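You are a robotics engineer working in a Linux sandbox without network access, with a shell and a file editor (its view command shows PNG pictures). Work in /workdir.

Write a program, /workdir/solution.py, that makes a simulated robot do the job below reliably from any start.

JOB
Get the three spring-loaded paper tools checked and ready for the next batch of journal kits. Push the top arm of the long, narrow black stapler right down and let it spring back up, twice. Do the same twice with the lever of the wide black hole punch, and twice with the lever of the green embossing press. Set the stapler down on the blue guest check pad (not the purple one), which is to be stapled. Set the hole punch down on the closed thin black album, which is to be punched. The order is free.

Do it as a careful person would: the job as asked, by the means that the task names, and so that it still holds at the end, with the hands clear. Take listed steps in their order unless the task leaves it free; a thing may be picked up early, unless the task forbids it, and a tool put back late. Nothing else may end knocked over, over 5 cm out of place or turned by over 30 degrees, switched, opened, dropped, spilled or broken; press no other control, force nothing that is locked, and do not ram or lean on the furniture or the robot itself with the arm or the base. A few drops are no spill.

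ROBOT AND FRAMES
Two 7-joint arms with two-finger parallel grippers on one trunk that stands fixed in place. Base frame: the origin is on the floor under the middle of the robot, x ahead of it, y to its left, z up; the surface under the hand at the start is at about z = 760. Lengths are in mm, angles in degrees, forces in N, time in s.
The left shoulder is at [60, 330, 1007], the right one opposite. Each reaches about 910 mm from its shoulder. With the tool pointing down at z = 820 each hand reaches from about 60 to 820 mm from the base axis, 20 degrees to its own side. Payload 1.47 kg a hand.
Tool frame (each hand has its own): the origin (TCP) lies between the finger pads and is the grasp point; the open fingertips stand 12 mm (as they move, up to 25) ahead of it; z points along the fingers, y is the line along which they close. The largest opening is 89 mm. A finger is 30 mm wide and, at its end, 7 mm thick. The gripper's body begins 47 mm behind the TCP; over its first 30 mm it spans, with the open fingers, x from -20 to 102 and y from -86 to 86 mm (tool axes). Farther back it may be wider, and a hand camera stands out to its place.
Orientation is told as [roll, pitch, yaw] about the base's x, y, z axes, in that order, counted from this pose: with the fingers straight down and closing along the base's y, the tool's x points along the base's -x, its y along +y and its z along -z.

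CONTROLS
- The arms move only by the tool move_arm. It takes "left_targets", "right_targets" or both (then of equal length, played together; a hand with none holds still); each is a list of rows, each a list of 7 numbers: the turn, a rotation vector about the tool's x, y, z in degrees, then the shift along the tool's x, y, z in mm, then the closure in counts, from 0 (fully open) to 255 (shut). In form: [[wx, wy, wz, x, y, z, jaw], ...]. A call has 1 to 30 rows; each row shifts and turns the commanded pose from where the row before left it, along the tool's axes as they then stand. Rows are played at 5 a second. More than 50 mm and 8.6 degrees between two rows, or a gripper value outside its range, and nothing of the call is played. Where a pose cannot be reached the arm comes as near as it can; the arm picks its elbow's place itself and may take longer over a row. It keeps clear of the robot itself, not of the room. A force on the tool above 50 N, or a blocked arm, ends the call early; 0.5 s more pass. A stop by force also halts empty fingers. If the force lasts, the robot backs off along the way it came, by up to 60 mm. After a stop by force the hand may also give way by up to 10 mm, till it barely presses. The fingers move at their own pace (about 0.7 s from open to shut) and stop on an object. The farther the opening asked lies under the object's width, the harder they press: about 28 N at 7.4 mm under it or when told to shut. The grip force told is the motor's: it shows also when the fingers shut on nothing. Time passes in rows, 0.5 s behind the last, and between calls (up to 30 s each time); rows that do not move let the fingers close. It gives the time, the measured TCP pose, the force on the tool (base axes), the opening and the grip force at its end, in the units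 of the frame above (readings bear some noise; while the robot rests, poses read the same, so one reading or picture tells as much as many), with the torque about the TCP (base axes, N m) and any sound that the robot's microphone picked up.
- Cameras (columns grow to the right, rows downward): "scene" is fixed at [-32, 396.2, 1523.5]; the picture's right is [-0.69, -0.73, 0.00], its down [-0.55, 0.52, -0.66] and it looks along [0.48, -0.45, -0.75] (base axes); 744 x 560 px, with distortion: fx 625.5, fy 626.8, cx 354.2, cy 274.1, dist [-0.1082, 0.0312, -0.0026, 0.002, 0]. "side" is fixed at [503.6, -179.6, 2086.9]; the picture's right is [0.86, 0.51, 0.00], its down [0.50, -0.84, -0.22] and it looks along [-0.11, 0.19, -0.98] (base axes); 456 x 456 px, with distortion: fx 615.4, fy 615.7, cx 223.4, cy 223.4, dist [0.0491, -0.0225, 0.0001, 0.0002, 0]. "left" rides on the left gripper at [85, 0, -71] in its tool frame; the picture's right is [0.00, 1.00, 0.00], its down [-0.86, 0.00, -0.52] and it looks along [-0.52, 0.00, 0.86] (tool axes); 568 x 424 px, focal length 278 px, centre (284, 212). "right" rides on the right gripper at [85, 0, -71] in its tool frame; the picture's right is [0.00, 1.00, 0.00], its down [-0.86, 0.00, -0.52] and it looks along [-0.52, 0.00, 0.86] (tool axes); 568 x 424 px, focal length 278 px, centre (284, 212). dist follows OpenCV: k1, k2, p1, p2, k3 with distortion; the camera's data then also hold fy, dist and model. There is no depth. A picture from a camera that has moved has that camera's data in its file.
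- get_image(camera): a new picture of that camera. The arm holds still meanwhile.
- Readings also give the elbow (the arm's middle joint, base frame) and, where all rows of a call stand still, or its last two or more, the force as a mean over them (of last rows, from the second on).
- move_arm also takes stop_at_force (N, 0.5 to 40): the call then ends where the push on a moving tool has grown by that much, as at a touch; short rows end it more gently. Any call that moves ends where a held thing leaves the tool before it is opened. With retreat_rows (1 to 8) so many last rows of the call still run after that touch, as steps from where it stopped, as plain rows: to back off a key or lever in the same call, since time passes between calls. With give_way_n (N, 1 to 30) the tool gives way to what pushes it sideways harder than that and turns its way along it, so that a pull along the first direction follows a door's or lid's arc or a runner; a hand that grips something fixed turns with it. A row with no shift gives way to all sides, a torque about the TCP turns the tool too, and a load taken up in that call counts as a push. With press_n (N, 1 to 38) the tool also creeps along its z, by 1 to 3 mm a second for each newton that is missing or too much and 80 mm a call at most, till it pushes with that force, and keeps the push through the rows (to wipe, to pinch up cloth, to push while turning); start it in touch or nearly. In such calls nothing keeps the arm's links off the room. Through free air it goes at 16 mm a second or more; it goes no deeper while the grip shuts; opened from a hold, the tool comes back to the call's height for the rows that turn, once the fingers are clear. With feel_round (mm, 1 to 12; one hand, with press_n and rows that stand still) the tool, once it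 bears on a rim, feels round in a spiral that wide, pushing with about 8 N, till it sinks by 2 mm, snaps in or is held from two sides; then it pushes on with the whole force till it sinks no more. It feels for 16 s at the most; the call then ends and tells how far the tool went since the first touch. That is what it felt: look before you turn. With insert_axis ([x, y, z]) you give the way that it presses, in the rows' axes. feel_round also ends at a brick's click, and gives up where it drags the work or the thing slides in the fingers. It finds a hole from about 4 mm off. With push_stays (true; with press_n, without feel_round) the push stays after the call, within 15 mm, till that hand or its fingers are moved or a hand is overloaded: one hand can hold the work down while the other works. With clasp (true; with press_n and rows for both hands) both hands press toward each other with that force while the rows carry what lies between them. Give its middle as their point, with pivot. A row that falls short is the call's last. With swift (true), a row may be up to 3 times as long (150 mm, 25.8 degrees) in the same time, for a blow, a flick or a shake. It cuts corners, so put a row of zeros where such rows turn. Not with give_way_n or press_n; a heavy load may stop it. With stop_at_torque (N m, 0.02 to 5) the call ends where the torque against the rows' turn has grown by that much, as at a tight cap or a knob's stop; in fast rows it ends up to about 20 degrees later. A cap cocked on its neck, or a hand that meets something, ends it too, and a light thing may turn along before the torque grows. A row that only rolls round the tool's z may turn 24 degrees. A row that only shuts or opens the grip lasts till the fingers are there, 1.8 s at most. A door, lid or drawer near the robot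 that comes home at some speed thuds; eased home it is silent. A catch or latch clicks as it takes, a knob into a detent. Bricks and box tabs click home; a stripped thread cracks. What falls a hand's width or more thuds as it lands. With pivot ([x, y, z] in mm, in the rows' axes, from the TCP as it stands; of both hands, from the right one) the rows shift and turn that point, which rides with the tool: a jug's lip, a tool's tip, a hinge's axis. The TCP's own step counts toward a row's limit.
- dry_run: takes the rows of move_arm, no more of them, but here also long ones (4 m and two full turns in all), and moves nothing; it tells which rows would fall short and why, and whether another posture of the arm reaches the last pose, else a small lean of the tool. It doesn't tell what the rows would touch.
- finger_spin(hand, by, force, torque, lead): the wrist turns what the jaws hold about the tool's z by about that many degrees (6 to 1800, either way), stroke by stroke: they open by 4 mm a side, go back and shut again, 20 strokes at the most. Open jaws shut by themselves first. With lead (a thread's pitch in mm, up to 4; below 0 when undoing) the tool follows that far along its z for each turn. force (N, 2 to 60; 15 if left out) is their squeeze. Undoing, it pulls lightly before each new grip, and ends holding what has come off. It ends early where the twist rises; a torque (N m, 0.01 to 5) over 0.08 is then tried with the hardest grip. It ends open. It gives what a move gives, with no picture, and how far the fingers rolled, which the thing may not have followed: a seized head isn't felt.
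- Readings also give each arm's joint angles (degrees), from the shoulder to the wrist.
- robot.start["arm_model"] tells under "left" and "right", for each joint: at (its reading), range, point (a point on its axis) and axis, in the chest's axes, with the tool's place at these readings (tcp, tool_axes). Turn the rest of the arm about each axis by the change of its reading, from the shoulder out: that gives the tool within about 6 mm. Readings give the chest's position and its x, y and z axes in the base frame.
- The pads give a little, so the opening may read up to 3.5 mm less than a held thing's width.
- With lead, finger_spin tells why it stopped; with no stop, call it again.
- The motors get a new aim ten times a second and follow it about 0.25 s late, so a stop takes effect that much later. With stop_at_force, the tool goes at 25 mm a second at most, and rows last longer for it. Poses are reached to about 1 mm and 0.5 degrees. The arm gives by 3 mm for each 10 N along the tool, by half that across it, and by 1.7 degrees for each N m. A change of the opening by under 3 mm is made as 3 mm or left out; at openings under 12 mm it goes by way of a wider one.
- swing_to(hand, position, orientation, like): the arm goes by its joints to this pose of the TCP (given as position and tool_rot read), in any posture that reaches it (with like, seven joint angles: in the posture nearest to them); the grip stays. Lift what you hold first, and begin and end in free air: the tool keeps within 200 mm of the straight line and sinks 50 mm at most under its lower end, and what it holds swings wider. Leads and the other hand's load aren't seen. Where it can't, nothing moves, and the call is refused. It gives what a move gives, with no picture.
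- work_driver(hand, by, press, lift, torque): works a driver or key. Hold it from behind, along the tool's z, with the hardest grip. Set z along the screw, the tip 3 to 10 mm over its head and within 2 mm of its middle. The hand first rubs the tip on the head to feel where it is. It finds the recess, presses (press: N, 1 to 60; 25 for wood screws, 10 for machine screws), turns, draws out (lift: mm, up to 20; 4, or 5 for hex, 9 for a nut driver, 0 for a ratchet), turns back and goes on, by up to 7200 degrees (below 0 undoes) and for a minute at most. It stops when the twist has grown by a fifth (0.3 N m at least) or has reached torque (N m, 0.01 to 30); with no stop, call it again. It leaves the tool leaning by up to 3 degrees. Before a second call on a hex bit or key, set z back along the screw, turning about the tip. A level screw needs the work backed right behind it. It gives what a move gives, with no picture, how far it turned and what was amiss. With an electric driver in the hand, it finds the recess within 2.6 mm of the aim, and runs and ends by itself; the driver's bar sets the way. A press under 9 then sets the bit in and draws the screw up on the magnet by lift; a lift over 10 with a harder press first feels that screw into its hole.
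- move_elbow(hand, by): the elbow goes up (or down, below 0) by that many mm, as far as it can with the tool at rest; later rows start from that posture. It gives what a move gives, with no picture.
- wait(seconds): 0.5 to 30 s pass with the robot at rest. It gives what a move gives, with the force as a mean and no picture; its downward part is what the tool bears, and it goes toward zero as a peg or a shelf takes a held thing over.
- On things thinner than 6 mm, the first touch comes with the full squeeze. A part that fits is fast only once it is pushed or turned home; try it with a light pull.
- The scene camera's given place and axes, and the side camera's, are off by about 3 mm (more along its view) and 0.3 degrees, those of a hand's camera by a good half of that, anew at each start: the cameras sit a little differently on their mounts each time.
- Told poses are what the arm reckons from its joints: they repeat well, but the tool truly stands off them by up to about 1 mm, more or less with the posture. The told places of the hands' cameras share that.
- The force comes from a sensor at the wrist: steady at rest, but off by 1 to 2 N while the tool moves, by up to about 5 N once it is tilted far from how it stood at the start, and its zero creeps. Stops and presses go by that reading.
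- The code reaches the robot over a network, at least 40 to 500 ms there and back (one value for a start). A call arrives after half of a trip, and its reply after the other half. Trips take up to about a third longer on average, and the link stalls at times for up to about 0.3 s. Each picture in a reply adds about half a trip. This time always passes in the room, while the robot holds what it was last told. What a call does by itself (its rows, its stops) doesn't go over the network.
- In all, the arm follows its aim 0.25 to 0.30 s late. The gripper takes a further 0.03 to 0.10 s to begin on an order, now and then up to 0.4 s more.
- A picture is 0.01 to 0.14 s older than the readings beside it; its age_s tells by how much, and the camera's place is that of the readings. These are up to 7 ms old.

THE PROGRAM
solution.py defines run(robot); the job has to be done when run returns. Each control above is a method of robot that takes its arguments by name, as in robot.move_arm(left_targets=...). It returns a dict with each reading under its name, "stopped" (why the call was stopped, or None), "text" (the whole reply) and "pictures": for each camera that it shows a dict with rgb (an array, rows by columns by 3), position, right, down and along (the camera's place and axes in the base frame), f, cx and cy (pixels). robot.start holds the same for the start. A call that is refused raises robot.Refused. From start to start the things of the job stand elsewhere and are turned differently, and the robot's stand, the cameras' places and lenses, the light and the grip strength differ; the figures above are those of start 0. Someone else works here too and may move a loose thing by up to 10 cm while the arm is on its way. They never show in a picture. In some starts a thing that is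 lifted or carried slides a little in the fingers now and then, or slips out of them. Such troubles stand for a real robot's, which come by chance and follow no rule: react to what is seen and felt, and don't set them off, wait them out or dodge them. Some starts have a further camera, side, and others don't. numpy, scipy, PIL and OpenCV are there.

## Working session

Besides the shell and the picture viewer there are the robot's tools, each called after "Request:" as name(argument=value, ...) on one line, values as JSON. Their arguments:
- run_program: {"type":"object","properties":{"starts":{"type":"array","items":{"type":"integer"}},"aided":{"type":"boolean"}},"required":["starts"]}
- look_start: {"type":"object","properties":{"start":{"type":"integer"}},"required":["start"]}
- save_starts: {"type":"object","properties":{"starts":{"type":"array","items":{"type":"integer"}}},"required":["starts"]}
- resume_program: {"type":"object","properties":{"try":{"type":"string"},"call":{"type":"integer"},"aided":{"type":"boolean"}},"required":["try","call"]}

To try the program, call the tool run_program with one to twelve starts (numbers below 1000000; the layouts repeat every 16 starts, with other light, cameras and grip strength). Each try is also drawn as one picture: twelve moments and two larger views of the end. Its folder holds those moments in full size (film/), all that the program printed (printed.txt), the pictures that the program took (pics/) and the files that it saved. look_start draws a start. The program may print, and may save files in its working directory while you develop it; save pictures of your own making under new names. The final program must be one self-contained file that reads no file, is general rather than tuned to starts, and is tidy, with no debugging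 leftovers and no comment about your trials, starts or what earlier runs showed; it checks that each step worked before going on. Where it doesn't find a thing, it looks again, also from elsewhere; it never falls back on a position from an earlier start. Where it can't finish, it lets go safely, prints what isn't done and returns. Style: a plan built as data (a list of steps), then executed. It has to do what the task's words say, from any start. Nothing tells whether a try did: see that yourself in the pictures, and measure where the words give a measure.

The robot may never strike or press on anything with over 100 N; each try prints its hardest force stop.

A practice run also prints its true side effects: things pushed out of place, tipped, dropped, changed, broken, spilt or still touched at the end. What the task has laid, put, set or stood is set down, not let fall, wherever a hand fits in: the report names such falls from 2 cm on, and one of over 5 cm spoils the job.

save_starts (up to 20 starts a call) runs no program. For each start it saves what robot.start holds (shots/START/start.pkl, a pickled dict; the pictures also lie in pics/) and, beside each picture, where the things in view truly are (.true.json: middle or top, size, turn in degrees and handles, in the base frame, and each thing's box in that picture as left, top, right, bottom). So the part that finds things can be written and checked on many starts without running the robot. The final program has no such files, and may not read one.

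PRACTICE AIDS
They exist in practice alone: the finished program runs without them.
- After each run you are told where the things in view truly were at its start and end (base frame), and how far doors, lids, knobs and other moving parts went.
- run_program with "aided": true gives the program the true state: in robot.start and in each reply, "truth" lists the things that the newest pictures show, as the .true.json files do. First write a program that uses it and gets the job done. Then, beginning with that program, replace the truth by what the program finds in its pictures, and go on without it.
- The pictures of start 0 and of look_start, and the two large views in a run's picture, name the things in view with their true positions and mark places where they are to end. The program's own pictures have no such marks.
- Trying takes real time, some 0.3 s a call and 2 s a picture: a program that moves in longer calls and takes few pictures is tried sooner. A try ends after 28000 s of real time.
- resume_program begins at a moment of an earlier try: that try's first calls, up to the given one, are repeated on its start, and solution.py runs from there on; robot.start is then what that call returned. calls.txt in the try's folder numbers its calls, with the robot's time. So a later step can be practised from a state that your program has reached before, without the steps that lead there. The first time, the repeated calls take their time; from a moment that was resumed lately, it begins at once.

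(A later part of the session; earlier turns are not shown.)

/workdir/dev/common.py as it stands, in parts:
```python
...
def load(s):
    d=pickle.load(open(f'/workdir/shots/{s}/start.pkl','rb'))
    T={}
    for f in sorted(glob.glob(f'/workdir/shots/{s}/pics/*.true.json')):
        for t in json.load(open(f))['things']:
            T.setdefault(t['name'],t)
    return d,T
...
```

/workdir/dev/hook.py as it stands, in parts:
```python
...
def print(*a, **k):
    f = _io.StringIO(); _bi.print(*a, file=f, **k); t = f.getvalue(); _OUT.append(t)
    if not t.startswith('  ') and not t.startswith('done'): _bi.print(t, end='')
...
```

View /workdir/runs/026_start112/film.png

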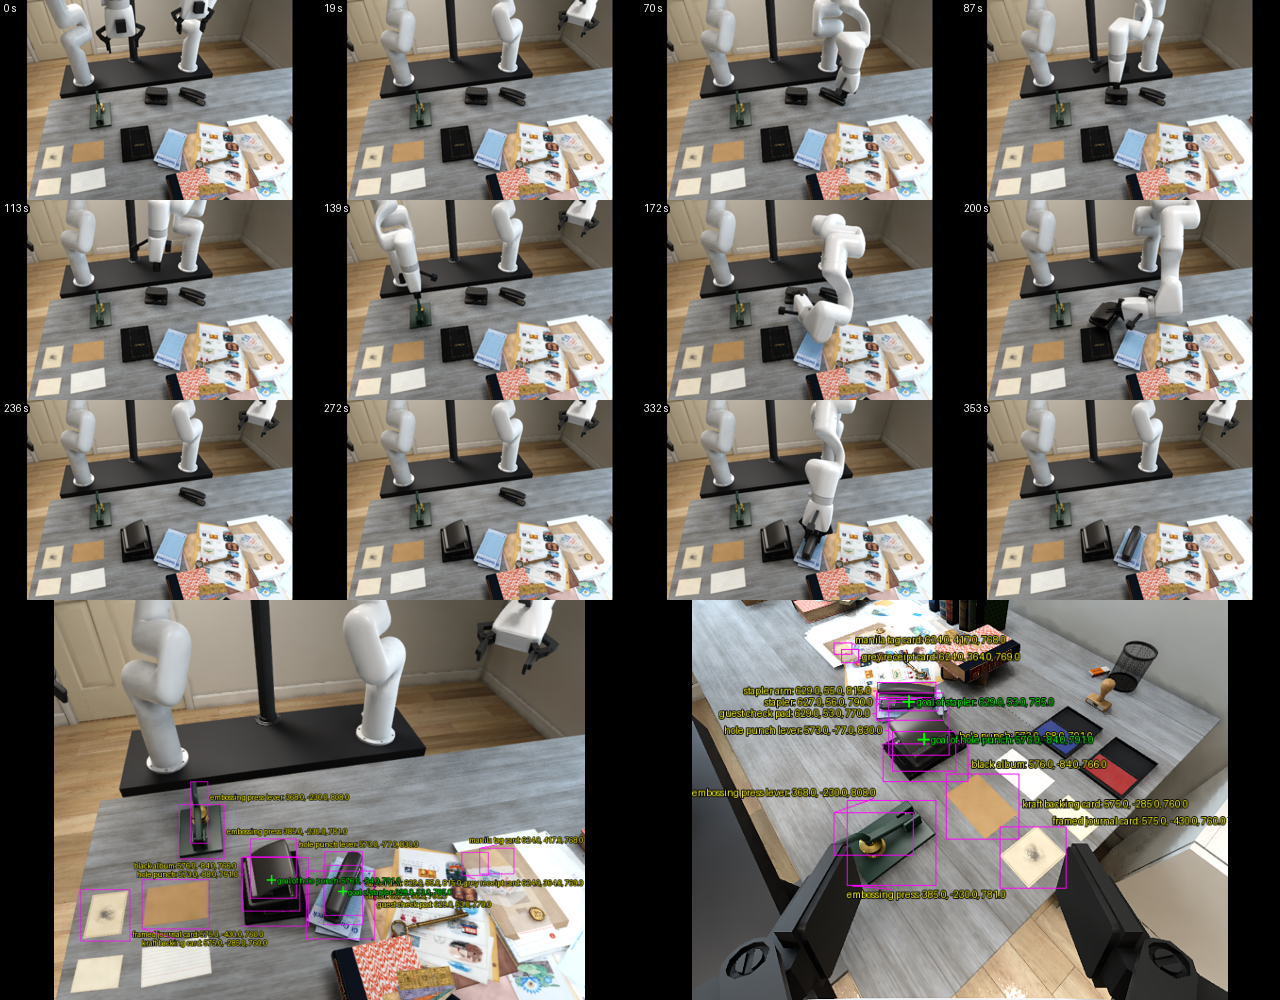

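View /workdir/runs/026_start3033/film.png

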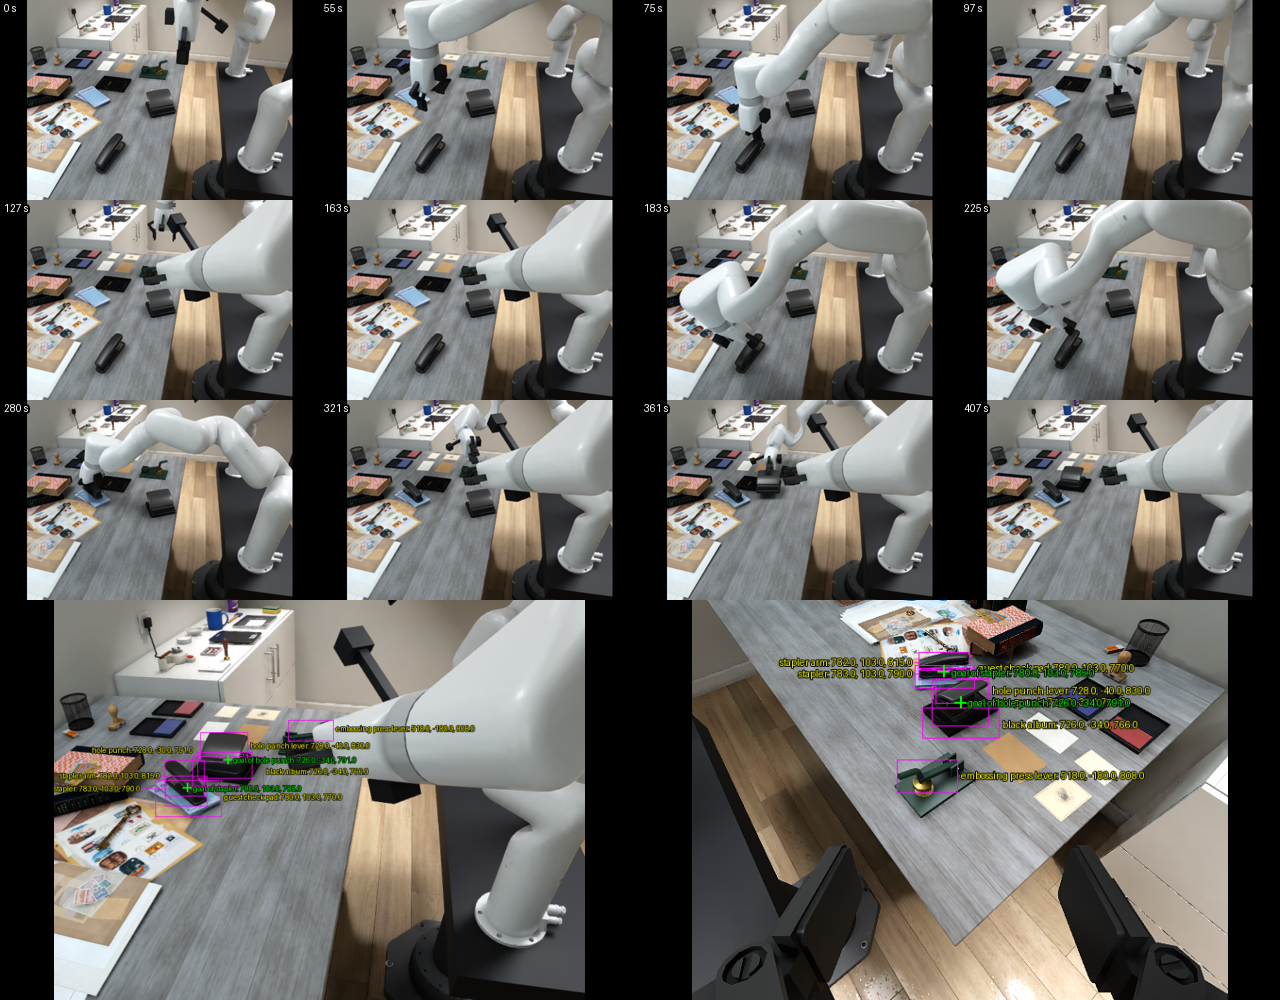

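```bash
cd /workdir; cmp solution.py final_v2.py
```

```text
(no output)
```

Request:
run_program(starts=[117,118,119,120,7781,61238,123463,345672,500001,777778,888883,999998])

```text
start 117: the program ran to its end; ended at 324 s after 182 calls; force stops 0; side effects: none; picture: runs/027_start117/film.png
truly, at the start (base frame, mm): stapler arm middle [340.0, 270.0, 801.0], turned to -0.0 degrees (shut 0.0, open 9.0); hole punch lever middle [426.0, -19.0, 818.0], turned to -0.0 degrees (shut 0.0, open 16.0); embossing press lever middle [417.0, -330.0, 808.0], turned to -13.0 degrees (shut -13.0, open 0.0); stapler middle [339.0, 269.0, 776.0], turned 28.0 degrees; guest check pad middle [680.0, -47.0, 771.0], turned -126.0 degrees; hole punch middle [422.0, -28.0, 779.0], turned 155.0 degrees; black album middle [637.0, -216.0, 766.0], turned 87.0 degrees; embossing press middle [435.0, -330.0, 781.0], turned -90.0 degrees; sleigh envelope middle [654.0, 176.0, 765.0], turned -113.0 degrees
truly, at the end (base frame, mm): stapler arm middle [680.0, -45.0, 815.0], turned to -0.0 degrees (shut 0.0, open 9.0); hole punch lever middle [638.0, -207.0, 830.0], turned to -0.0 degrees (shut 0.0, open 16.0); embossing press lever middle [418.0, -330.0, 808.0], turned to -13.0 degrees (shut -13.0, open 0.0); stapler middle [679.0, -44.0, 790.0], turned -36.0 degrees; guest check pad middle [680.0, -47.0, 770.0], turned -126.0 degrees; hole punch middle [637.0, -217.0, 791.0], turned 177.0 degrees; black album middle [637.0, -216.0, 766.0], turned 87.0 degrees; embossing press middle [435.0, -330.0, 781.0], turned -90.0 degrees; kraft backing card middle [625.0, -385.0, 760.0], turned -92.0 degrees
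truly, parts that move: stapler arm turns from 0 (shut) to 9 (open) degrees: -0 at the start, -0 to 9 on the way, -0 at the end; hole punch lever turns from 0 (shut) to 16 (open) degrees: -0 at the start, -0 to 16 on the way, -0 at the end; embossing press lever turns from -13 (shut) to 0 (open) degrees: -13 at the start, -13 to 0 on the way, -13 at the end; top check of the blue pad turns from 0 (shut) to 170 (open) degrees: -0 at the start, -0 to -0 on the way, -0 at the end; top check of the purple pad turns from 0 (shut) to 170 (open) degrees: -0 at the start, -0 to -0 on the way, -0 at the end; black album cover turns from 0 (shut) to 178 (open) degrees: -0 at the start, -0 to -0 on the way, -0 at the end; red marbled book cover turns from 0 (shut) to 178 (open) degrees: -0 at the start, -0 to -0 on the way, -0 at the end
done: work the lever of the stapler 2 times
done: work the lever of the hole punch 2 times
done: work the lever of the embossing press 2 times
done: set the hole punch on the black album
done: set the stapler on the blue guest check pad

start 118: the program ran to its end; ended at 307 s after 182 calls; force stops 0; side effects: none; picture: runs/027_start118/film.png
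truly, at the start (base frame, mm): stapler arm middle [500.0, 189.0, 801.0], turned to -0.0 degrees (shut 0.0, open 9.0); hole punch lever middle [383.0, 29.0, 818.0], turned to -0.0 degrees (shut 0.0, open 16.0); embossing press lever middle [468.0, -330.0, 808.0], turned to -13.0 degrees (shut -13.0, open 0.0); stapler middle [500.0, 188.0, 776.0], turned 94.0 degrees; guest check pad middle [730.0, -47.0, 771.0], turned -126.0 degrees; hole punch middle [374.0, 33.0, 779.0], turned 66.0 degrees; black album middle [676.0, -184.0, 766.0], turned 88.0 degrees; embossing press middle [485.0, -330.0, 781.0], turned -90.0 degrees
truly, at the end (base frame, mm): stapler arm middle [730.0, -49.0, 815.0], turned to -0.0 degrees (shut 0.0, open 9.0); hole punch lever middle [676.0, -194.0, 830.0], turned to -0.0 degrees (shut 0.0, open 16.0); embossing press lever middle [468.0, -330.0, 808.0], turned to -13.0 degrees (shut -13.0, open 0.0); stapler middle [729.0, -48.0, 790.0], turned -35.0 degrees; guest check pad middle [730.0, -47.0, 770.0], turned -126.0 degrees; hole punch middle [676.0, -184.0, 791.0], turned -2.0 degrees; black album middle [676.0, -184.0, 766.0], turned 88.0 degrees; embossing press middle [485.0, -330.0, 781.0], turned -90.0 degrees
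truly, parts that move: stapler arm turns from 0 (shut) to 9 (open) degrees: -0 at the start, -0 to 9 on the way, -0 at the end; hole punch lever turns from 0 (shut) to 16 (open) degrees: -0 at the start, -0 to 16 on the way, -0 at the end; embossing press lever turns from -13 (shut) to 0 (open) degrees: -13 at the start, -13 to 0 on the way, -13 at the end; top check of the blue pad turns from 0 (shut) to 170 (open) degrees: -0 at the start, -0 to -0 on the way, -0 at the end; top check of the purple pad turns from 0 (shut) to 170 (open) degrees: -0 at the start, -0 to -0 on the way, -0 at the end; black album cover turns from 0 (shut) to 178 (open) degrees: -0 at the start, -0 to -0 on the way, -0 at the end
done: work the lever of the stapler 2 times
done: work the lever of the hole punch 2 times
done: work the lever of the embossing press 2 times
done: set the stapler on the blue guest check pad
done: set the hole punch on the black album

start 119: the program ran to its end; ended at 299 s after 173 calls; force stops 0; side effects: none; picture: runs/027_start119/film.png
truly, at the start (base frame, mm): stapler arm middle [559.0, 128.0, 801.0], turned to -0.0 degrees (shut 0.0, open 9.0); hole punch lever middle [393.0, 52.0, 818.0], turned to -0.0 degrees (shut 0.0, open 16.0); embossing press lever middle [468.0, -280.0, 808.0], turned to -13.0 degrees (shut -13.0, open 0.0); stapler middle [559.0, 130.0, 776.0], turned -95.0 degrees; guest check pad middle [730.0, 3.0, 771.0], turned -126.0 degrees; hole punch middle [393.0, 42.0, 779.0], turned -178.0 degrees; black album middle [676.0, -134.0, 766.0], turned 88.0 degrees; embossing press middle [485.0, -280.0, 781.0], turned -90.0 degrees; black album cover middle [676.0, -131.0, 771.0], turned to -0.0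 degrees (shut 0.0, open 178.0); kraft backing card middle [675.0, -335.0, 760.0], turned -92.0 degrees
truly, at the end (base frame, mm): stapler arm middle [730.0, 4.0, 815.0], turned to -0.0 degrees (shut 0.0, open 9.0); hole punch lever middle [678.0, -124.0, 830.0], turned to -0.0 degrees (shut 0.0, open 16.0); embossing press lever middle [468.0, -280.0, 808.0], turned to -13.0 degrees (shut -13.0, open 0.0); stapler middle [729.0, 5.0, 790.0], turned -36.0 degrees; guest check pad middle [730.0, 3.0, 770.0], turned -126.0 degrees; hole punch middle [678.0, -134.0, 791.0], turned 178.0 degrees; black album middle [676.0, -134.0, 766.0], turned 87.0 degrees; embossing press middle [485.0, -280.0, 781.0], turned -90.0 degrees
truly, parts that move: stapler arm turns from 0 (shut) to 9 (open) degrees: -0 at the start, -0 to 9 on the way, -0 at the end; hole punch lever turns from 0 (shut) to 16 (open) degrees: -0 at the start, -0 to 16 on the way, -0 at the end; embossing press lever turns from -13 (shut) to 0 (open) degrees: -13 at the start, -13 to 0 on the way, -13 at the end; black album cover turns from 0 (shut) to 178 (open) degrees: -0 at the start, -0 to -0 on the way, -0 at the end; top check of the blue pad turns from 0 (shut) to 170 (open) degrees: -0 at the start, -0 to -0 on the way, -0 at the end; top check of the purple pad turns from 0 (shut) to 170 (open) degrees: -0 at the start, -0 to -0 on the way, -0 at the end; red marbled book cover turns from 0 (shut) to 178 (open) degrees: -0 at the start, -0 to -0 on the way, -0 at the end
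done: work the lever of the stapler 2 times
done: work the lever of the hole punch 2 times
done: work the lever of the embossing press 2 times
done: set the hole punch on the black album
done: set the stapler on the blue guest check pad

start 120: the program ran to its end; ended at 347 s after 180 calls; force stops 0; side effects: none; picture: runs/027_start120/film.png
truly, at the start (base frame, mm): stapler arm middle [569.0, 338.0, 801.0], turned to -0.0 degrees (shut 0.0, open 9.0); hole punch lever middle [437.0, 127.0, 818.0], turned to -0.0 degrees (shut 0.0, open 16.0); embossing press lever middle [518.0, -230.0, 808.0], turned to -13.0 degrees (shut -13.0, open 0.0); stapler middle [570.0, 337.0, 776.0], turned 151.0 degrees; guest check pad middle [780.0, 53.0, 771.0], turned -126.0 degrees; hole punch middle [439.0, 117.0, 779.0], turned -166.0 degrees; black album middle [726.0, -84.0, 766.0], turned 88.0 degrees; embossing press middle [535.0, -230.0, 781.0], turned -90.0 degrees
truly, at the end (base frame, mm): stapler arm middle [778.0, 53.0, 815.0], turned to -0.0 degrees (shut 0.0, open 9.0); hole punch lever middle [713.0, -85.0, 830.0], turned to -0.0 degrees (shut 0.0, open 16.0); embossing press lever middle [518.0, -230.0, 808.0], turned to -13.0 degrees (shut -13.0, open 0.0); stapler middle [779.0, 52.0, 789.0], turned 144.0 degrees; guest check pad middle [778.0, 54.0, 770.0], turned -126.0 degrees; hole punch middle [723.0, -86.0, 791.0], turned -93.0 degrees; black album middle [726.0, -84.0, 766.0], turned 88.0 degrees
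truly, parts that move: stapler arm turns from 0 (shut) to 9 (open) degrees: -0 at the start, -0 to 9 on the way, -0 at the end; hole punch lever turns from 0 (shut) to 16 (open) degrees: -0 at the start, -0 to 16 on the way, -0 at the end; embossing press lever turns from -13 (shut) to 0 (open) degrees: -13 at the start, -13 to 0 on the way, -13 at the end; top check of the blue pad turns from 0 (shut) to 170 (open) degrees: -0 at the start, -0 to -0 on the way, -0 at the end; top check of the purple pad turns from 0 (shut) to 170 (open) degrees: -0 at the start, -0 to -0 on the way, -0 at the end; black album cover turns from 0 (shut) to 178 (open) degrees: -0 at the start, -0 to -0 on the way, -0 at the end
done: work the lever of the stapler 2 times
done: work the lever of the hole punch 2 times
done: work the lever of the embossing press 2 times
done: set the stapler on the blue guest check pad
done: set the hole punch on the black album

start 7781: the program ran to its end; ended at 359 s after 204 calls; force stops 0; side effects: none; picture: runs/027_start7781/film.png
truly, at the start (base frame, mm): stapler arm middle [340.0, 270.0, 801.0], turned to -0.0 degrees (shut 0.0, open 9.0); hole punch lever middle [426.0, -19.0, 818.0], turned to -0.0 degrees (shut 0.0, open 16.0); embossing press lever middle [417.0, -330.0, 808.0], turned to -13.0 degrees (shut -13.0, open 0.0); stapler middle [339.0, 269.0, 776.0], turned 28.0 degrees; guest check pad middle [680.0, -47.0, 771.0], turned -126.0 degrees; hole punch middle [422.0, -28.0, 779.0], turned 155.0 degrees; black album middle [637.0, -216.0, 766.0], turned 87.0 degrees; embossing press middle [435.0, -330.0, 781.0], turned -90.0 degrees; sleigh envelope middle [654.0, 176.0, 765.0], turned -113.0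 degrees; black album cover middle [637.0, -213.0, 771.0], turned to -0.0 degrees (shut 0.0, open 178.0); grey receipt card middle [674.0, 263.0, 769.0], turned -92.0 degrees; manila tag card middle [674.0, 316.0, 768.0], turned -80.0 degrees; teddy bear envelope middle [693.0, 168.0, 766.0], turned -113.0 degrees; postage stamp middle [711.0, 268.0, 771.0], turned -111.0 degrees; postage stamp middle [706.0, 291.0, 771.0], turned -125.0 degrees; kraft backing card middle [625.0, -385.0, 760.0], turned -92.0 degrees
truly, at the end (base frame, mm): stapler arm middle [678.0, -47.0, 815.0], turned to -0.0 degrees (shut 0.0, open 9.0); hole punch lever middle [639.0, -207.0, 830.0], turned to -0.0 degrees (shut 0.0, open 16.0); embossing press lever middle [418.0, -330.0, 808.0], turned to -13.0 degrees (shut -13.0, open 0.0); stapler middle [676.0, -46.0, 790.0], turned -36.0 degrees; guest check pad middle [680.0, -47.0, 770.0], turned -126.0 degrees; hole punch middle [638.0, -217.0, 791.0], turned 175.0 degrees; black album middle [637.0, -216.0, 766.0], turned 87.0 degrees; embossing press middle [435.0, -330.0, 781.0], turned -90.0 degrees; kraft backing card middle [625.0, -385.0, 760.0], turned -92.0 degrees
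truly, parts that move: stapler arm turns from 0 (shut) to 9 (open) degrees: -0 at the start, -0 to 9 on the way, -0 at the end; hole punch lever turns from 0 (shut) to 16 (open) degrees: -0 at the start, -0 to 16 on the way, -0 at the end; embossing press lever turns from -13 (shut) to 0 (open) degrees: -13 at the start, -13 to 0 on the way, -13 at the end; black album cover turns from 0 (shut) to 178 (open) degrees: -0 at the start, -0 to -0 on the way, -0 at the end; top check of the blue pad turns from 0 (shut) to 170 (open) degrees: -0 at the start, -0 to -0 on the way, -0 at the end; top check of the purple pad turns from 0 (shut) to 170 (open) degrees: -0 at the start, -0 to -0 on the way, -0 at the end; red marbled book cover turns from 0 (shut) to 178 (open) degrees: -0 at the start, -0 to -0 on the way, -0 at the end
set the stapler on the blue guest check pad: the stapler slid in the fingers
done: work the lever of the stapler 2 times
done: work the lever of the hole punch 2 times
done: work the lever of the embossing press 2 times
done: set the hole punch on the black album
done: set the stapler on the blue guest check pad

start 61238: the program ran to its end; ended at 291 s after 182 calls; force stops 0; side effects: none; picture: runs/027_start61238/film.png
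truly, at the start (base frame, mm): stapler arm middle [500.0, 189.0, 801.0], turned to -0.0 degrees (shut 0.0, open 9.0); hole punch lever middle [383.0, 29.0, 818.0], turned to -0.0 degrees (shut 0.0, open 16.0); embossing press lever middle [467.0, -330.0, 808.0], turned to -13.0 degrees (shut -13.0, open 0.0); stapler middle [500.0, 188.0, 776.0], turned 94.0 degrees; guest check pad middle [730.0, -47.0, 771.0], turned -126.0 degrees; hole punch middle [374.0, 33.0, 779.0], turned 66.0 degrees; black album middle [676.0, -184.0, 766.0], turned 88.0 degrees; embossing press middle [485.0, -330.0, 781.0], turned -90.0 degrees
truly, at the end (base frame, mm): stapler arm middle [732.0, -51.0, 815.0], turned to -0.0 degrees (shut 0.0, open 9.0); hole punch lever middle [675.0, -189.0, 830.0], turned to -0.0 degrees (shut 0.0, open 16.0); embossing press lever middle [468.0, -330.0, 808.0], turned to -13.0 degrees (shut -13.0, open 0.0); stapler middle [731.0, -50.0, 790.0], turned -36.0 degrees; guest check pad middle [730.0, -47.0, 770.0], turned -126.0 degrees; hole punch middle [676.0, -179.0, 791.0], turned -6.0 degrees; black album middle [676.0, -184.0, 766.0], turned 88.0 degrees; embossing press middle [485.0, -330.0, 781.0], turned -90.0 degrees
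truly, parts that move: stapler arm turns from 0 (shut) to 9 (open) degrees: -0 at the start, -0 to 9 on the way, -0 at the end; hole punch lever turns from 0 (shut) to 16 (open) degrees: -0 at the start, -0 to 16 on the way, -0 at the end; embossing press lever turns from -13 (shut) to 0 (open) degrees: -13 at the start, -13 to 0 on the way, -13 at the end; top check of the blue pad turns from 0 (shut) to 170 (open) degrees: -0 at the start, -0 to -0 on the way, -0 at the end; top check of the purple pad turns from 0 (shut) to 170 (open) degrees: -0 at the start, -0 to -0 on the way, -0 at the end; black album cover turns from 0 (shut) to 178 (open) degrees: -0 at the start, -0 to -0 on the way, -0 at the end
done: work the lever of the stapler 2 times
done: work the lever of the hole punch 2 times
done: work the lever of the embossing press 2 times
done: set the stapler on the blue guest check pad
done: set the hole punch on the black album

start 123463: the program ran to its end; ended at 314 s after 179 calls; force stops 0; side effects: none; picture: runs/027_start123463/film.png
truly, at the start (base frame, mm): stapler arm middle [559.0, 128.0, 801.0], turned to -0.0 degrees (shut 0.0, open 9.0); hole punch lever middle [393.0, 52.0, 818.0], turned to -0.0 degrees (shut 0.0, open 16.0); embossing press lever middle [468.0, -280.0, 808.0], turned to -13.0 degrees (shut -13.0, open 0.0); stapler middle [559.0, 130.0, 776.0], turned -95.0 degrees; guest check pad middle [730.0, 3.0, 771.0], turned -126.0 degrees; hole punch middle [393.0, 42.0, 779.0], turned -178.0 degrees; black album middle [676.0, -134.0, 766.0], turned 88.0 degrees; embossing press middle [485.0, -280.0, 781.0], turned -90.0 degrees; sleigh envelope middle [704.0, 226.0, 765.0], turned -113.0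 degrees; black album cover middle [676.0, -131.0, 771.0], turned to -0.0 degrees (shut 0.0, open 178.0); kraft backing card middle [675.0, -335.0, 760.0], turned -92.0 degrees; teddy bear envelope middle [743.0, 218.0, 766.0], turned -113.0 degrees; grey receipt card middle [724.0, 313.0, 769.0], turned -92.0 degrees; top check of the blue pad middle [725.0, 6.0, 774.0], turned to -0.0 degrees (shut 0.0, open 170.0)
truly, at the end (base frame, mm): stapler arm middle [732.0, 2.0, 815.0], turned to -0.0 degrees (shut 0.0, open 9.0); hole punch lever middle [676.0, -124.0, 830.0], turned to -0.0 degrees (shut 0.0, open 16.0); embossing press lever middle [468.0, -280.0, 808.0], turned to -13.0 degrees (shut -13.0, open 0.0); stapler middle [733.0, 2.0, 790.0], turned 145.0 degrees; guest check pad middle [730.0, 3.0, 770.0], turned -126.0 degrees; hole punch middle [676.0, -134.0, 791.0], turned 177.0 degrees; black album middle [676.0, -134.0, 766.0], turned 88.0 degrees; embossing press middle [485.0, -280.0, 781.0], turned -90.0 degrees
truly, parts that move: stapler arm turns from 0 (shut) to 9 (open) degrees: -0 at the start, -0 to 9 on the way, -0 at the end; hole punch lever turns from 0 (shut) to 16 (open) degrees: -0 at the start, -0 to 16 on the way, -0 at the end; embossing press lever turns from -13 (shut) to 0 (open) degrees: -13 at the start, -13 to 0 on the way, -13 at the end; black album cover turns from 0 (shut) to 178 (open) degrees: -0 at the start, -0 to -0 on the way, -0 at the end; top check of the blue pad turns from 0 (shut) to 170 (open) degrees: -0 at the start, -0 to -0 on the way, -0 at the end; top check of the purple pad turns from 0 (shut) to 170 (open) degrees: -0 at the start, -0 to -0 on the way, -0 at the end; red marbled book cover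 turns from 0 (shut) to 178 (open) degrees: -0 at the start, -0 to -0 on the way, -0 at the end
done: work the lever of the stapler 2 times
done: work the lever of the hole punch 2 times
done: work the lever of the embossing press 2 times
done: set the hole punch on the black album
done: set the stapler on the blue guest check pad

start 345672: the program ran to its end; ended at 385 s after 205 calls; force stops 0; side effects: none; picture: runs/027_start345672/film.png
truly, at the start (base frame, mm): stapler arm middle [569.0, 338.0, 801.0], turned to -0.0 degrees (shut 0.0, open 9.0); hole punch lever middle [437.0, 127.0, 818.0], turned to -0.0 degrees (shut 0.0, open 16.0); embossing press lever middle [518.0, -230.0, 808.0], turned to -13.0 degrees (shut -13.0, open 0.0); stapler middle [570.0, 337.0, 776.0], turned 151.0 degrees; guest check pad middle [780.0, 53.0, 771.0], turned -126.0 degrees; hole punch middle [439.0, 117.0, 779.0], turned -166.0 degrees; black album middle [726.0, -84.0, 766.0], turned 88.0 degrees; embossing press middle [535.0, -230.0, 781.0], turned -90.0 degrees
truly, at the end (base frame, mm): stapler arm middle [780.0, 51.0, 815.0], turned to -0.0 degrees (shut 0.0, open 9.0); hole punch lever middle [715.0, -81.0, 830.0], turned to -0.0 degrees (shut 0.0, open 16.0); embossing press lever middle [518.0, -230.0, 808.0], turned to -13.0 degrees (shut -13.0, open 0.0); stapler middle [781.0, 51.0, 789.0], turned 144.0 degrees; guest check pad middle [780.0, 53.0, 770.0], turned -126.0 degrees; hole punch middle [725.0, -82.0, 791.0], turned -93.0 degrees; black album middle [726.0, -84.0, 766.0], turned 88.0 degrees
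truly, parts that move: stapler arm turns from 0 (shut) to 9 (open) degrees: -0 at the start, -0 to 9 on the way, -0 at the end; hole punch lever turns from 0 (shut) to 16 (open) degrees: -0 at the start, -0 to 16 on the way, -0 at the end; embossing press lever turns from -13 (shut) to 0 (open) degrees: -13 at the start, -13 to 0 on the way, -13 at the end; top check of the blue pad turns from 0 (shut) to 170 (open) degrees: -0 at the start, -0 to -0 on the way, -0 at the end; top check of the purple pad turns from 0 (shut) to 170 (open) degrees: -0 at the start, -0 to -0 on the way, -0 at the end; black album cover turns from 0 (shut) to 178 (open) degrees: -0 at the start, -0 to -0 on the way, -0 at the end
set the hole punch on the black album: the hole punch slipped out of the fingers
done: work the lever of the stapler 2 times
done: work the lever of the hole punch 2 times
done: work the lever of the embossing press 2 times
done: set the stapler on the blue guest check pad
done: set the hole punch on the black album

start 500001: the program ran to its end; ended at 324 s after 171 calls; force stops 0; side effects: none; picture: runs/027_start500001/film.png
truly, at the start (base frame, mm): stapler arm middle [635.0, 114.0, 801.0], turned to -0.0 degrees (shut 0.0, open 9.0); hole punch lever middle [487.0, -198.0, 818.0], turned to -0.0 degrees (shut 0.0, open 16.0); embossing press lever middle [567.0, -330.0, 808.0], turned to -13.0 degrees (shut -13.0, open 0.0); stapler middle [636.0, 114.0, 776.0], turned 156.0 degrees; guest check pad middle [830.0, -47.0, 771.0], turned -126.0 degrees; hole punch middle [497.0, -195.0, 779.0], turned -73.0 degrees; black album middle [776.0, -184.0, 766.0], turned 88.0 degrees; embossing press middle [585.0, -330.0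, 781.0], turned -90.0 degrees
truly, at the end (base frame, mm): stapler arm middle [829.0, -46.0, 815.0], turned to -0.0 degrees (shut 0.0, open 9.0); hole punch lever middle [766.0, -182.0, 830.0], turned to -0.0 degrees (shut 0.0, open 16.0); embossing press lever middle [568.0, -330.0, 808.0], turned to -13.0 degrees (shut -13.0, open 0.0); stapler middle [830.0, -47.0, 790.0], turned 144.0 degrees; guest check pad middle [830.0, -47.0, 770.0], turned -126.0 degrees; hole punch middle [776.0, -182.0, 791.0], turned -92.0 degrees; black album middle [776.0, -184.0, 766.0], turned 88.0 degrees; embossing press middle [585.0, -330.0, 781.0], turned -90.0 degrees
truly, parts that move: stapler arm turns from 0 (shut) to 9 (open) degrees: -0 at the start, -0 to 9 on the way, -0 at the end; hole punch lever turns from 0 (shut) to 16 (open) degrees: -0 at the start, -0 to 16 on the way, -0 at the end; embossing press lever turns from -13 (shut) to 0 (open) degrees: -13 at the start, -13 to 0 on the way, -13 at the end; top check of the blue pad turns from 0 (shut) to 170 (open) degrees: -0 at the start, -0 to -0 on the way, -0 at the end; top check of the purple pad turns from 0 (shut) to 170 (open) degrees: -0 at the start, -0 to -0 on the way, -0 at the end; black album cover turns from 0 (shut) to 178 (open) degrees: -0 at the start, -0 to -0 on the way, -0 at the end
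done: work the lever of the stapler 2 times
done: work the lever of the hole punch 2 times
done: work the lever of the embossing press 2 times
done: set the hole punch on the black album
done: set the stapler on the blue guest check pad

start 777778: the program ran to its end; ended at 311 s after 189 calls; force stops 0; side effects: none; picture: runs/027_start777778/film.png
truly, at the start (base frame, mm): stapler arm middle [358.0, 225.0, 801.0], turned to -0.0 degrees (shut 0.0, open 9.0); hole punch lever middle [354.0, 63.0, 818.0], turned to -0.0 degrees (shut 0.0, open 16.0); embossing press lever middle [418.0, -180.0, 808.0], turned to -13.0 degrees (shut -13.0, open 0.0); stapler middle [359.0, 226.0, 776.0], turned -126.0 degrees; guest check pad middle [680.0, 103.0, 771.0], turned -126.0 degrees; hole punch middle [352.0, 73.0, 779.0], turned 10.0 degrees; black album middle [812.0, -72.0, 766.0], turned -79.0 degrees; embossing press middle [435.0, -180.0, 781.0], turned -90.0 degrees; kraft backing card middle [625.0, -235.0, 760.0], turned -92.0 degrees
truly, at the end (base frame, mm): stapler arm middle [680.0, 104.0, 815.0], turned to -0.0 degrees (shut 0.0, open 9.0); hole punch lever middle [803.0, -77.0, 830.0], turned to -0.0 degrees (shut 0.0, open 16.0); embossing press lever middle [418.0, -180.0, 808.0], turned to -13.0 degrees (shut -13.0, open 0.0); stapler middle [679.0, 106.0, 790.0], turned -36.0 degrees; guest check pad middle [680.0, 103.0, 770.0], turned -126.0 degrees; hole punch middle [814.0, -75.0, 791.0], turned -79.0 degrees; black album middle [812.0, -72.0, 766.0], turned -79.0 degrees; framed journal card middle [625.0, -380.0, 760.0], turned -2.0 degrees
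truly, parts that move: stapler arm turns from 0 (shut) to 9 (open) degrees: -0 at the start, -0 to 9 on the way, -0 at the end; hole punch lever turns from 0 (shut) to 16 (open) degrees: -0 at the start, -0 to 16 on the way, -0 at the end; embossing press lever turns from -13 (shut) to 0 (open) degrees: -13 at the start, -13 to 0 on the way, -13 at the end; top check of the blue pad turns from 0 (shut) to 170 (open) degrees: -0 at the start, -0 to -0 on the way, -0 at the end; top check of the purple pad turns from 0 (shut) to 170 (open) degrees: -0 at the start, -0 to -0 on the way, -0 at the end; black album cover turns from 0 (shut) to 178 (open) degrees: -0 at the start, -0 to -0 on the way, -0 at the end; red marbled book cover turns from 0 (shut) to 178 (open) degrees: -0 at the start, -0 to -0 on the way, -0 at the end; blue ink pad lid turns from 0 (shut) to 180 (open) degrees: 180 at the start, 180 to 180 on the way, 180 at the end
done: work the lever of the stapler 2 times
done: work the lever of the hole punch 2 times
done: work the lever of the embossing press 2 times
done: set the stapler on the blue guest check pad
done: set the hole punch on the black album

start 888883: the program ran to its end; ended at 340 s after 178 calls; force stops 0; side effects: none; picture: runs/027_start888883/film.png
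truly, at the start (base frame, mm): stapler arm middle [621.0, 62.0, 801.0], turned to -0.0 degrees (shut 0.0, open 9.0); hole punch lever middle [475.0, -71.0, 818.0], turned to -0.0 degrees (shut 0.0, open 16.0); embossing press lever middle [568.0, -230.0, 808.0], turned to -13.0 degrees (shut -13.0, open 0.0); stapler middle [622.0, 61.0, 776.0], turned 132.0 degrees; guest check pad middle [830.0, 53.0, 771.0], turned -126.0 degrees; hole punch middle [472.0, -81.0, 779.0], turned 165.0 degrees; black album middle [879.0, -123.0, 766.0], turned 79.0 degrees; embossing press middle [585.0, -230.0, 781.0], turned -90.0 degrees
truly, at the end (base frame, mm): stapler arm middle [831.0, 50.0, 815.0], turned to -0.0 degrees (shut 0.0, open 9.0); hole punch lever middle [887.0, -112.0, 830.0], turned to -0.0 degrees (shut 0.0, open 16.0); embossing press lever middle [568.0, -230.0, 808.0], turned to -13.0 degrees (shut -13.0, open 0.0); stapler middle [832.0, 49.0, 789.0], turned 144.0 degrees; guest check pad middle [830.0, 53.0, 770.0], turned -126.0 degrees; hole punch middle [884.0, -122.0, 791.0], turned 168.0 degrees; black album middle [879.0, -123.0, 766.0], turned 79.0 degrees
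truly, parts that move: stapler arm turns from 0 (shut) to 9 (open) degrees: -0 at the start, -0 to 9 on the way, -0 at the end; hole punch lever turns from 0 (shut) to 16 (open) degrees: -0 at the start, -0 to 16 on the way, -0 at the end; embossing press lever turns from -13 (shut) to 0 (open) degrees: -13 at the start, -13 to 0 on the way, -13 at the end; top check of the blue pad turns from 0 (shut) to 170 (open) degrees: -0 at the start, -0 to -0 on the way, -0 at the end; top check of the purple pad turns from 0 (shut) to 170 (open) degrees: -0 at the start, -0 to -0 on the way, -0 at the end; black album cover turns from 0 (shut) to 178 (open) degrees: -0 at the start, -0 to -0 on the way, -0 at the end; red marbled book cover turns from 0 (shut) to 178 (open) degrees: -0 at the start, -0 to -0 on the way, -0 at the end
done: work the lever of the stapler 2 times
done: work the lever of the hole punch 2 times
done: work the lever of the embossing press 2 times
done: set the stapler on the blue guest check pad
done: set the hole punch on the black album

start 999998: the program ran to its end; ended at 372 s after 195 calls; force stops 0; side effects: none; picture: runs/027_start999998/film.png
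truly, at the start (base frame, mm): stapler arm middle [521.0, 447.0, 801.0], turned to -0.0 degrees (shut 0.0, open 9.0); hole punch lever middle [533.0, 287.0, 818.0], turned to -0.0 degrees (shut 0.0, open 16.0); embossing press lever middle [518.0, -130.0, 808.0], turned to -13.0 degrees (shut -13.0, open 0.0); stapler middle [520.0, 448.0, 776.0], turned -41.0 degrees; guest check pad middle [780.0, 153.0, 771.0], turned -126.0 degrees; hole punch middle [528.0, 278.0, 779.0], turned 153.0 degrees; black album middle [805.0, -30.0, 766.0], turned 108.0 degrees; embossing press middle [535.0, -130.0, 781.0], turned -90.0 degrees; sleigh envelope middle [754.0, 376.0, 765.0], turned -113.0 degrees
truly, at the end (base frame, mm): stapler arm middle [777.0, 150.0, 815.0], turned to -0.0 degrees (shut 0.0, open 9.0); hole punch lever middle [799.0, -21.0, 830.0], turned to -0.0 degrees (shut 0.0, open 16.0); embossing press lever middle [518.0, -130.0, 808.0], turned to -13.0 degrees (shut -13.0, open 0.0); stapler middle [778.0, 150.0, 789.0], turned 144.0 degrees; guest check pad middle [780.0, 153.0, 770.0], turned -126.0 degrees; hole punch middle [805.0, -30.0, 791.0], turned -148.0 degrees; black album middle [805.0, -30.0, 766.0], turned 108.0 degrees
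truly, parts that move: stapler arm turns from 0 (shut) to 9 (open) degrees: -0 at the start, -0 to 9 on the way, -0 at the end; hole punch lever turns from 0 (shut) to 16 (open) degrees: -0 at the start, -0 to 16 on the way, -0 at the end; embossing press lever turns from -13 (shut) to 0 (open) degrees: -13 at the start, -13 to 0 on the way, -13 at the end; top check of the blue pad turns from 0 (shut) to 170 (open) degrees: -0 at the start, -0 to -0 on the way, -0 at the end; top check of the purple pad turns from 0 (shut) to 170 (open) degrees: -0 at the start, -0 to -0 on the way, -0 at the end; black album cover turns from 0 (shut) to 178 (open) degrees: -0 at the start, -0 to -0 on the way, -0 at the end; red marbled book cover turns from 0 (shut) to 178 (open) degrees: -0 at the start, -0 to -0 on the way, -0 at the end
done: work the lever of the stapler 2 times
done: work the lever of the hole punch 2 times
done: work the lever of the embossing press 2 times
done: set the stapler on the blue guest check pad
done: set the hole punch on the black album
```

```bash
cd /workdir; sed -n '125,160p' runs/027_start345672/calls.txt | tr '\n' ';'; echo; python - <<'E'
import json,glob
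for f in sorted(glob.glob('/workdir/runs/027_start345672/pics/*.json')):
    n=int(f.split('/')[-1].split('_')[0])
    if 150<n<200 and ('left' in f or 'right' in f): print(f.split('/')[-1], [round(v) for v in json.load(open(f))['position']])
E
```

```text
125 259.4 s move_arm;126 259.6 s get_image;127 260.2 s dry_run;128 261.6 s move_arm;129 261.9 s get_image;130 265.7 s move_arm;131 266.0 s get_image;132 267.9 s move_arm;133 270.9 s move_arm;134 272.6 s move_arm;135 272.8 s get_image;136 275.2 s move_arm;137 275.5 s get_image;138 278.1 s move_arm;139 278.4 s get_image;140 281.2 s move_arm;141 281.4 s get_image;142 284.3 s move_arm;143 284.5 s get_image;144 287.4 s move_arm;145 287.6 s get_image;146 290.0 s move_arm;147 291.8 s move_arm;148 295.5 s move_arm;149 297.3 s move_arm;150 303.2 s swing_to;151 305.0 s move_arm;152 305.3 s get_image;153 305.7 s get_image;154 306.1 s get_image;155 306.5 s get_image;156 315.4 s swing_to;157 317.2 s move_arm;158 317.4 s get_image;159 318.1 s dry_run;160 319.5 s move_arm;
153_left.json [397, 308, 936]
155_left.json [397, 309, 868]
160_left.json [411, 256, 854]
162_left.json [410, 256, 877]
164_left.json [415, 245, 887]
166_left.json [427, 218, 887]
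168_left.json [439, 191, 887]
171_left.json [452, 161, 887]
180_right.json [366, -468, 1238]
181_left.json [364, 468, 1238]
185_right.json [414, 61, 996]
188_right.json [414, 60, 926]
191_right.json [414, 60, 858]
195_right.json [450, 20, 846]
197_right.json [450, 20, 868]
199_right.json [463, 0, 878]
```

View /workdir/runs/027_start345672/film.png

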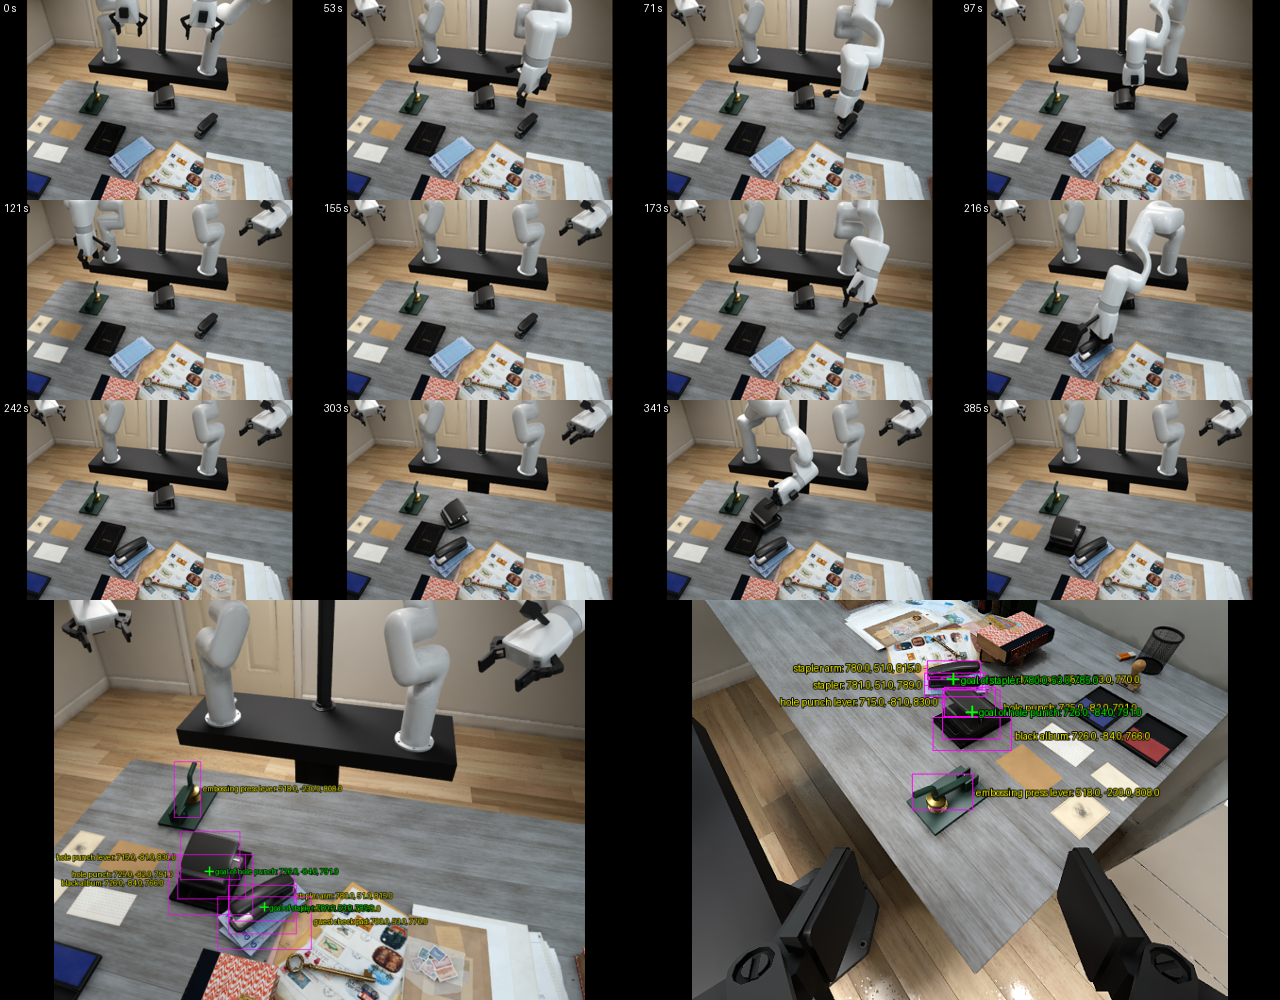

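```bash
cd /workdir; cmp solution.py runs/027_start999998/solution.py && cmp solution.py runs/026_start112/solution.py && echo identical; grep -nE "truth|open\(|pickle|imwrite|hook|dev" solution.py; wc -l solution.py
```

```text
identical
1371 solution.py
```

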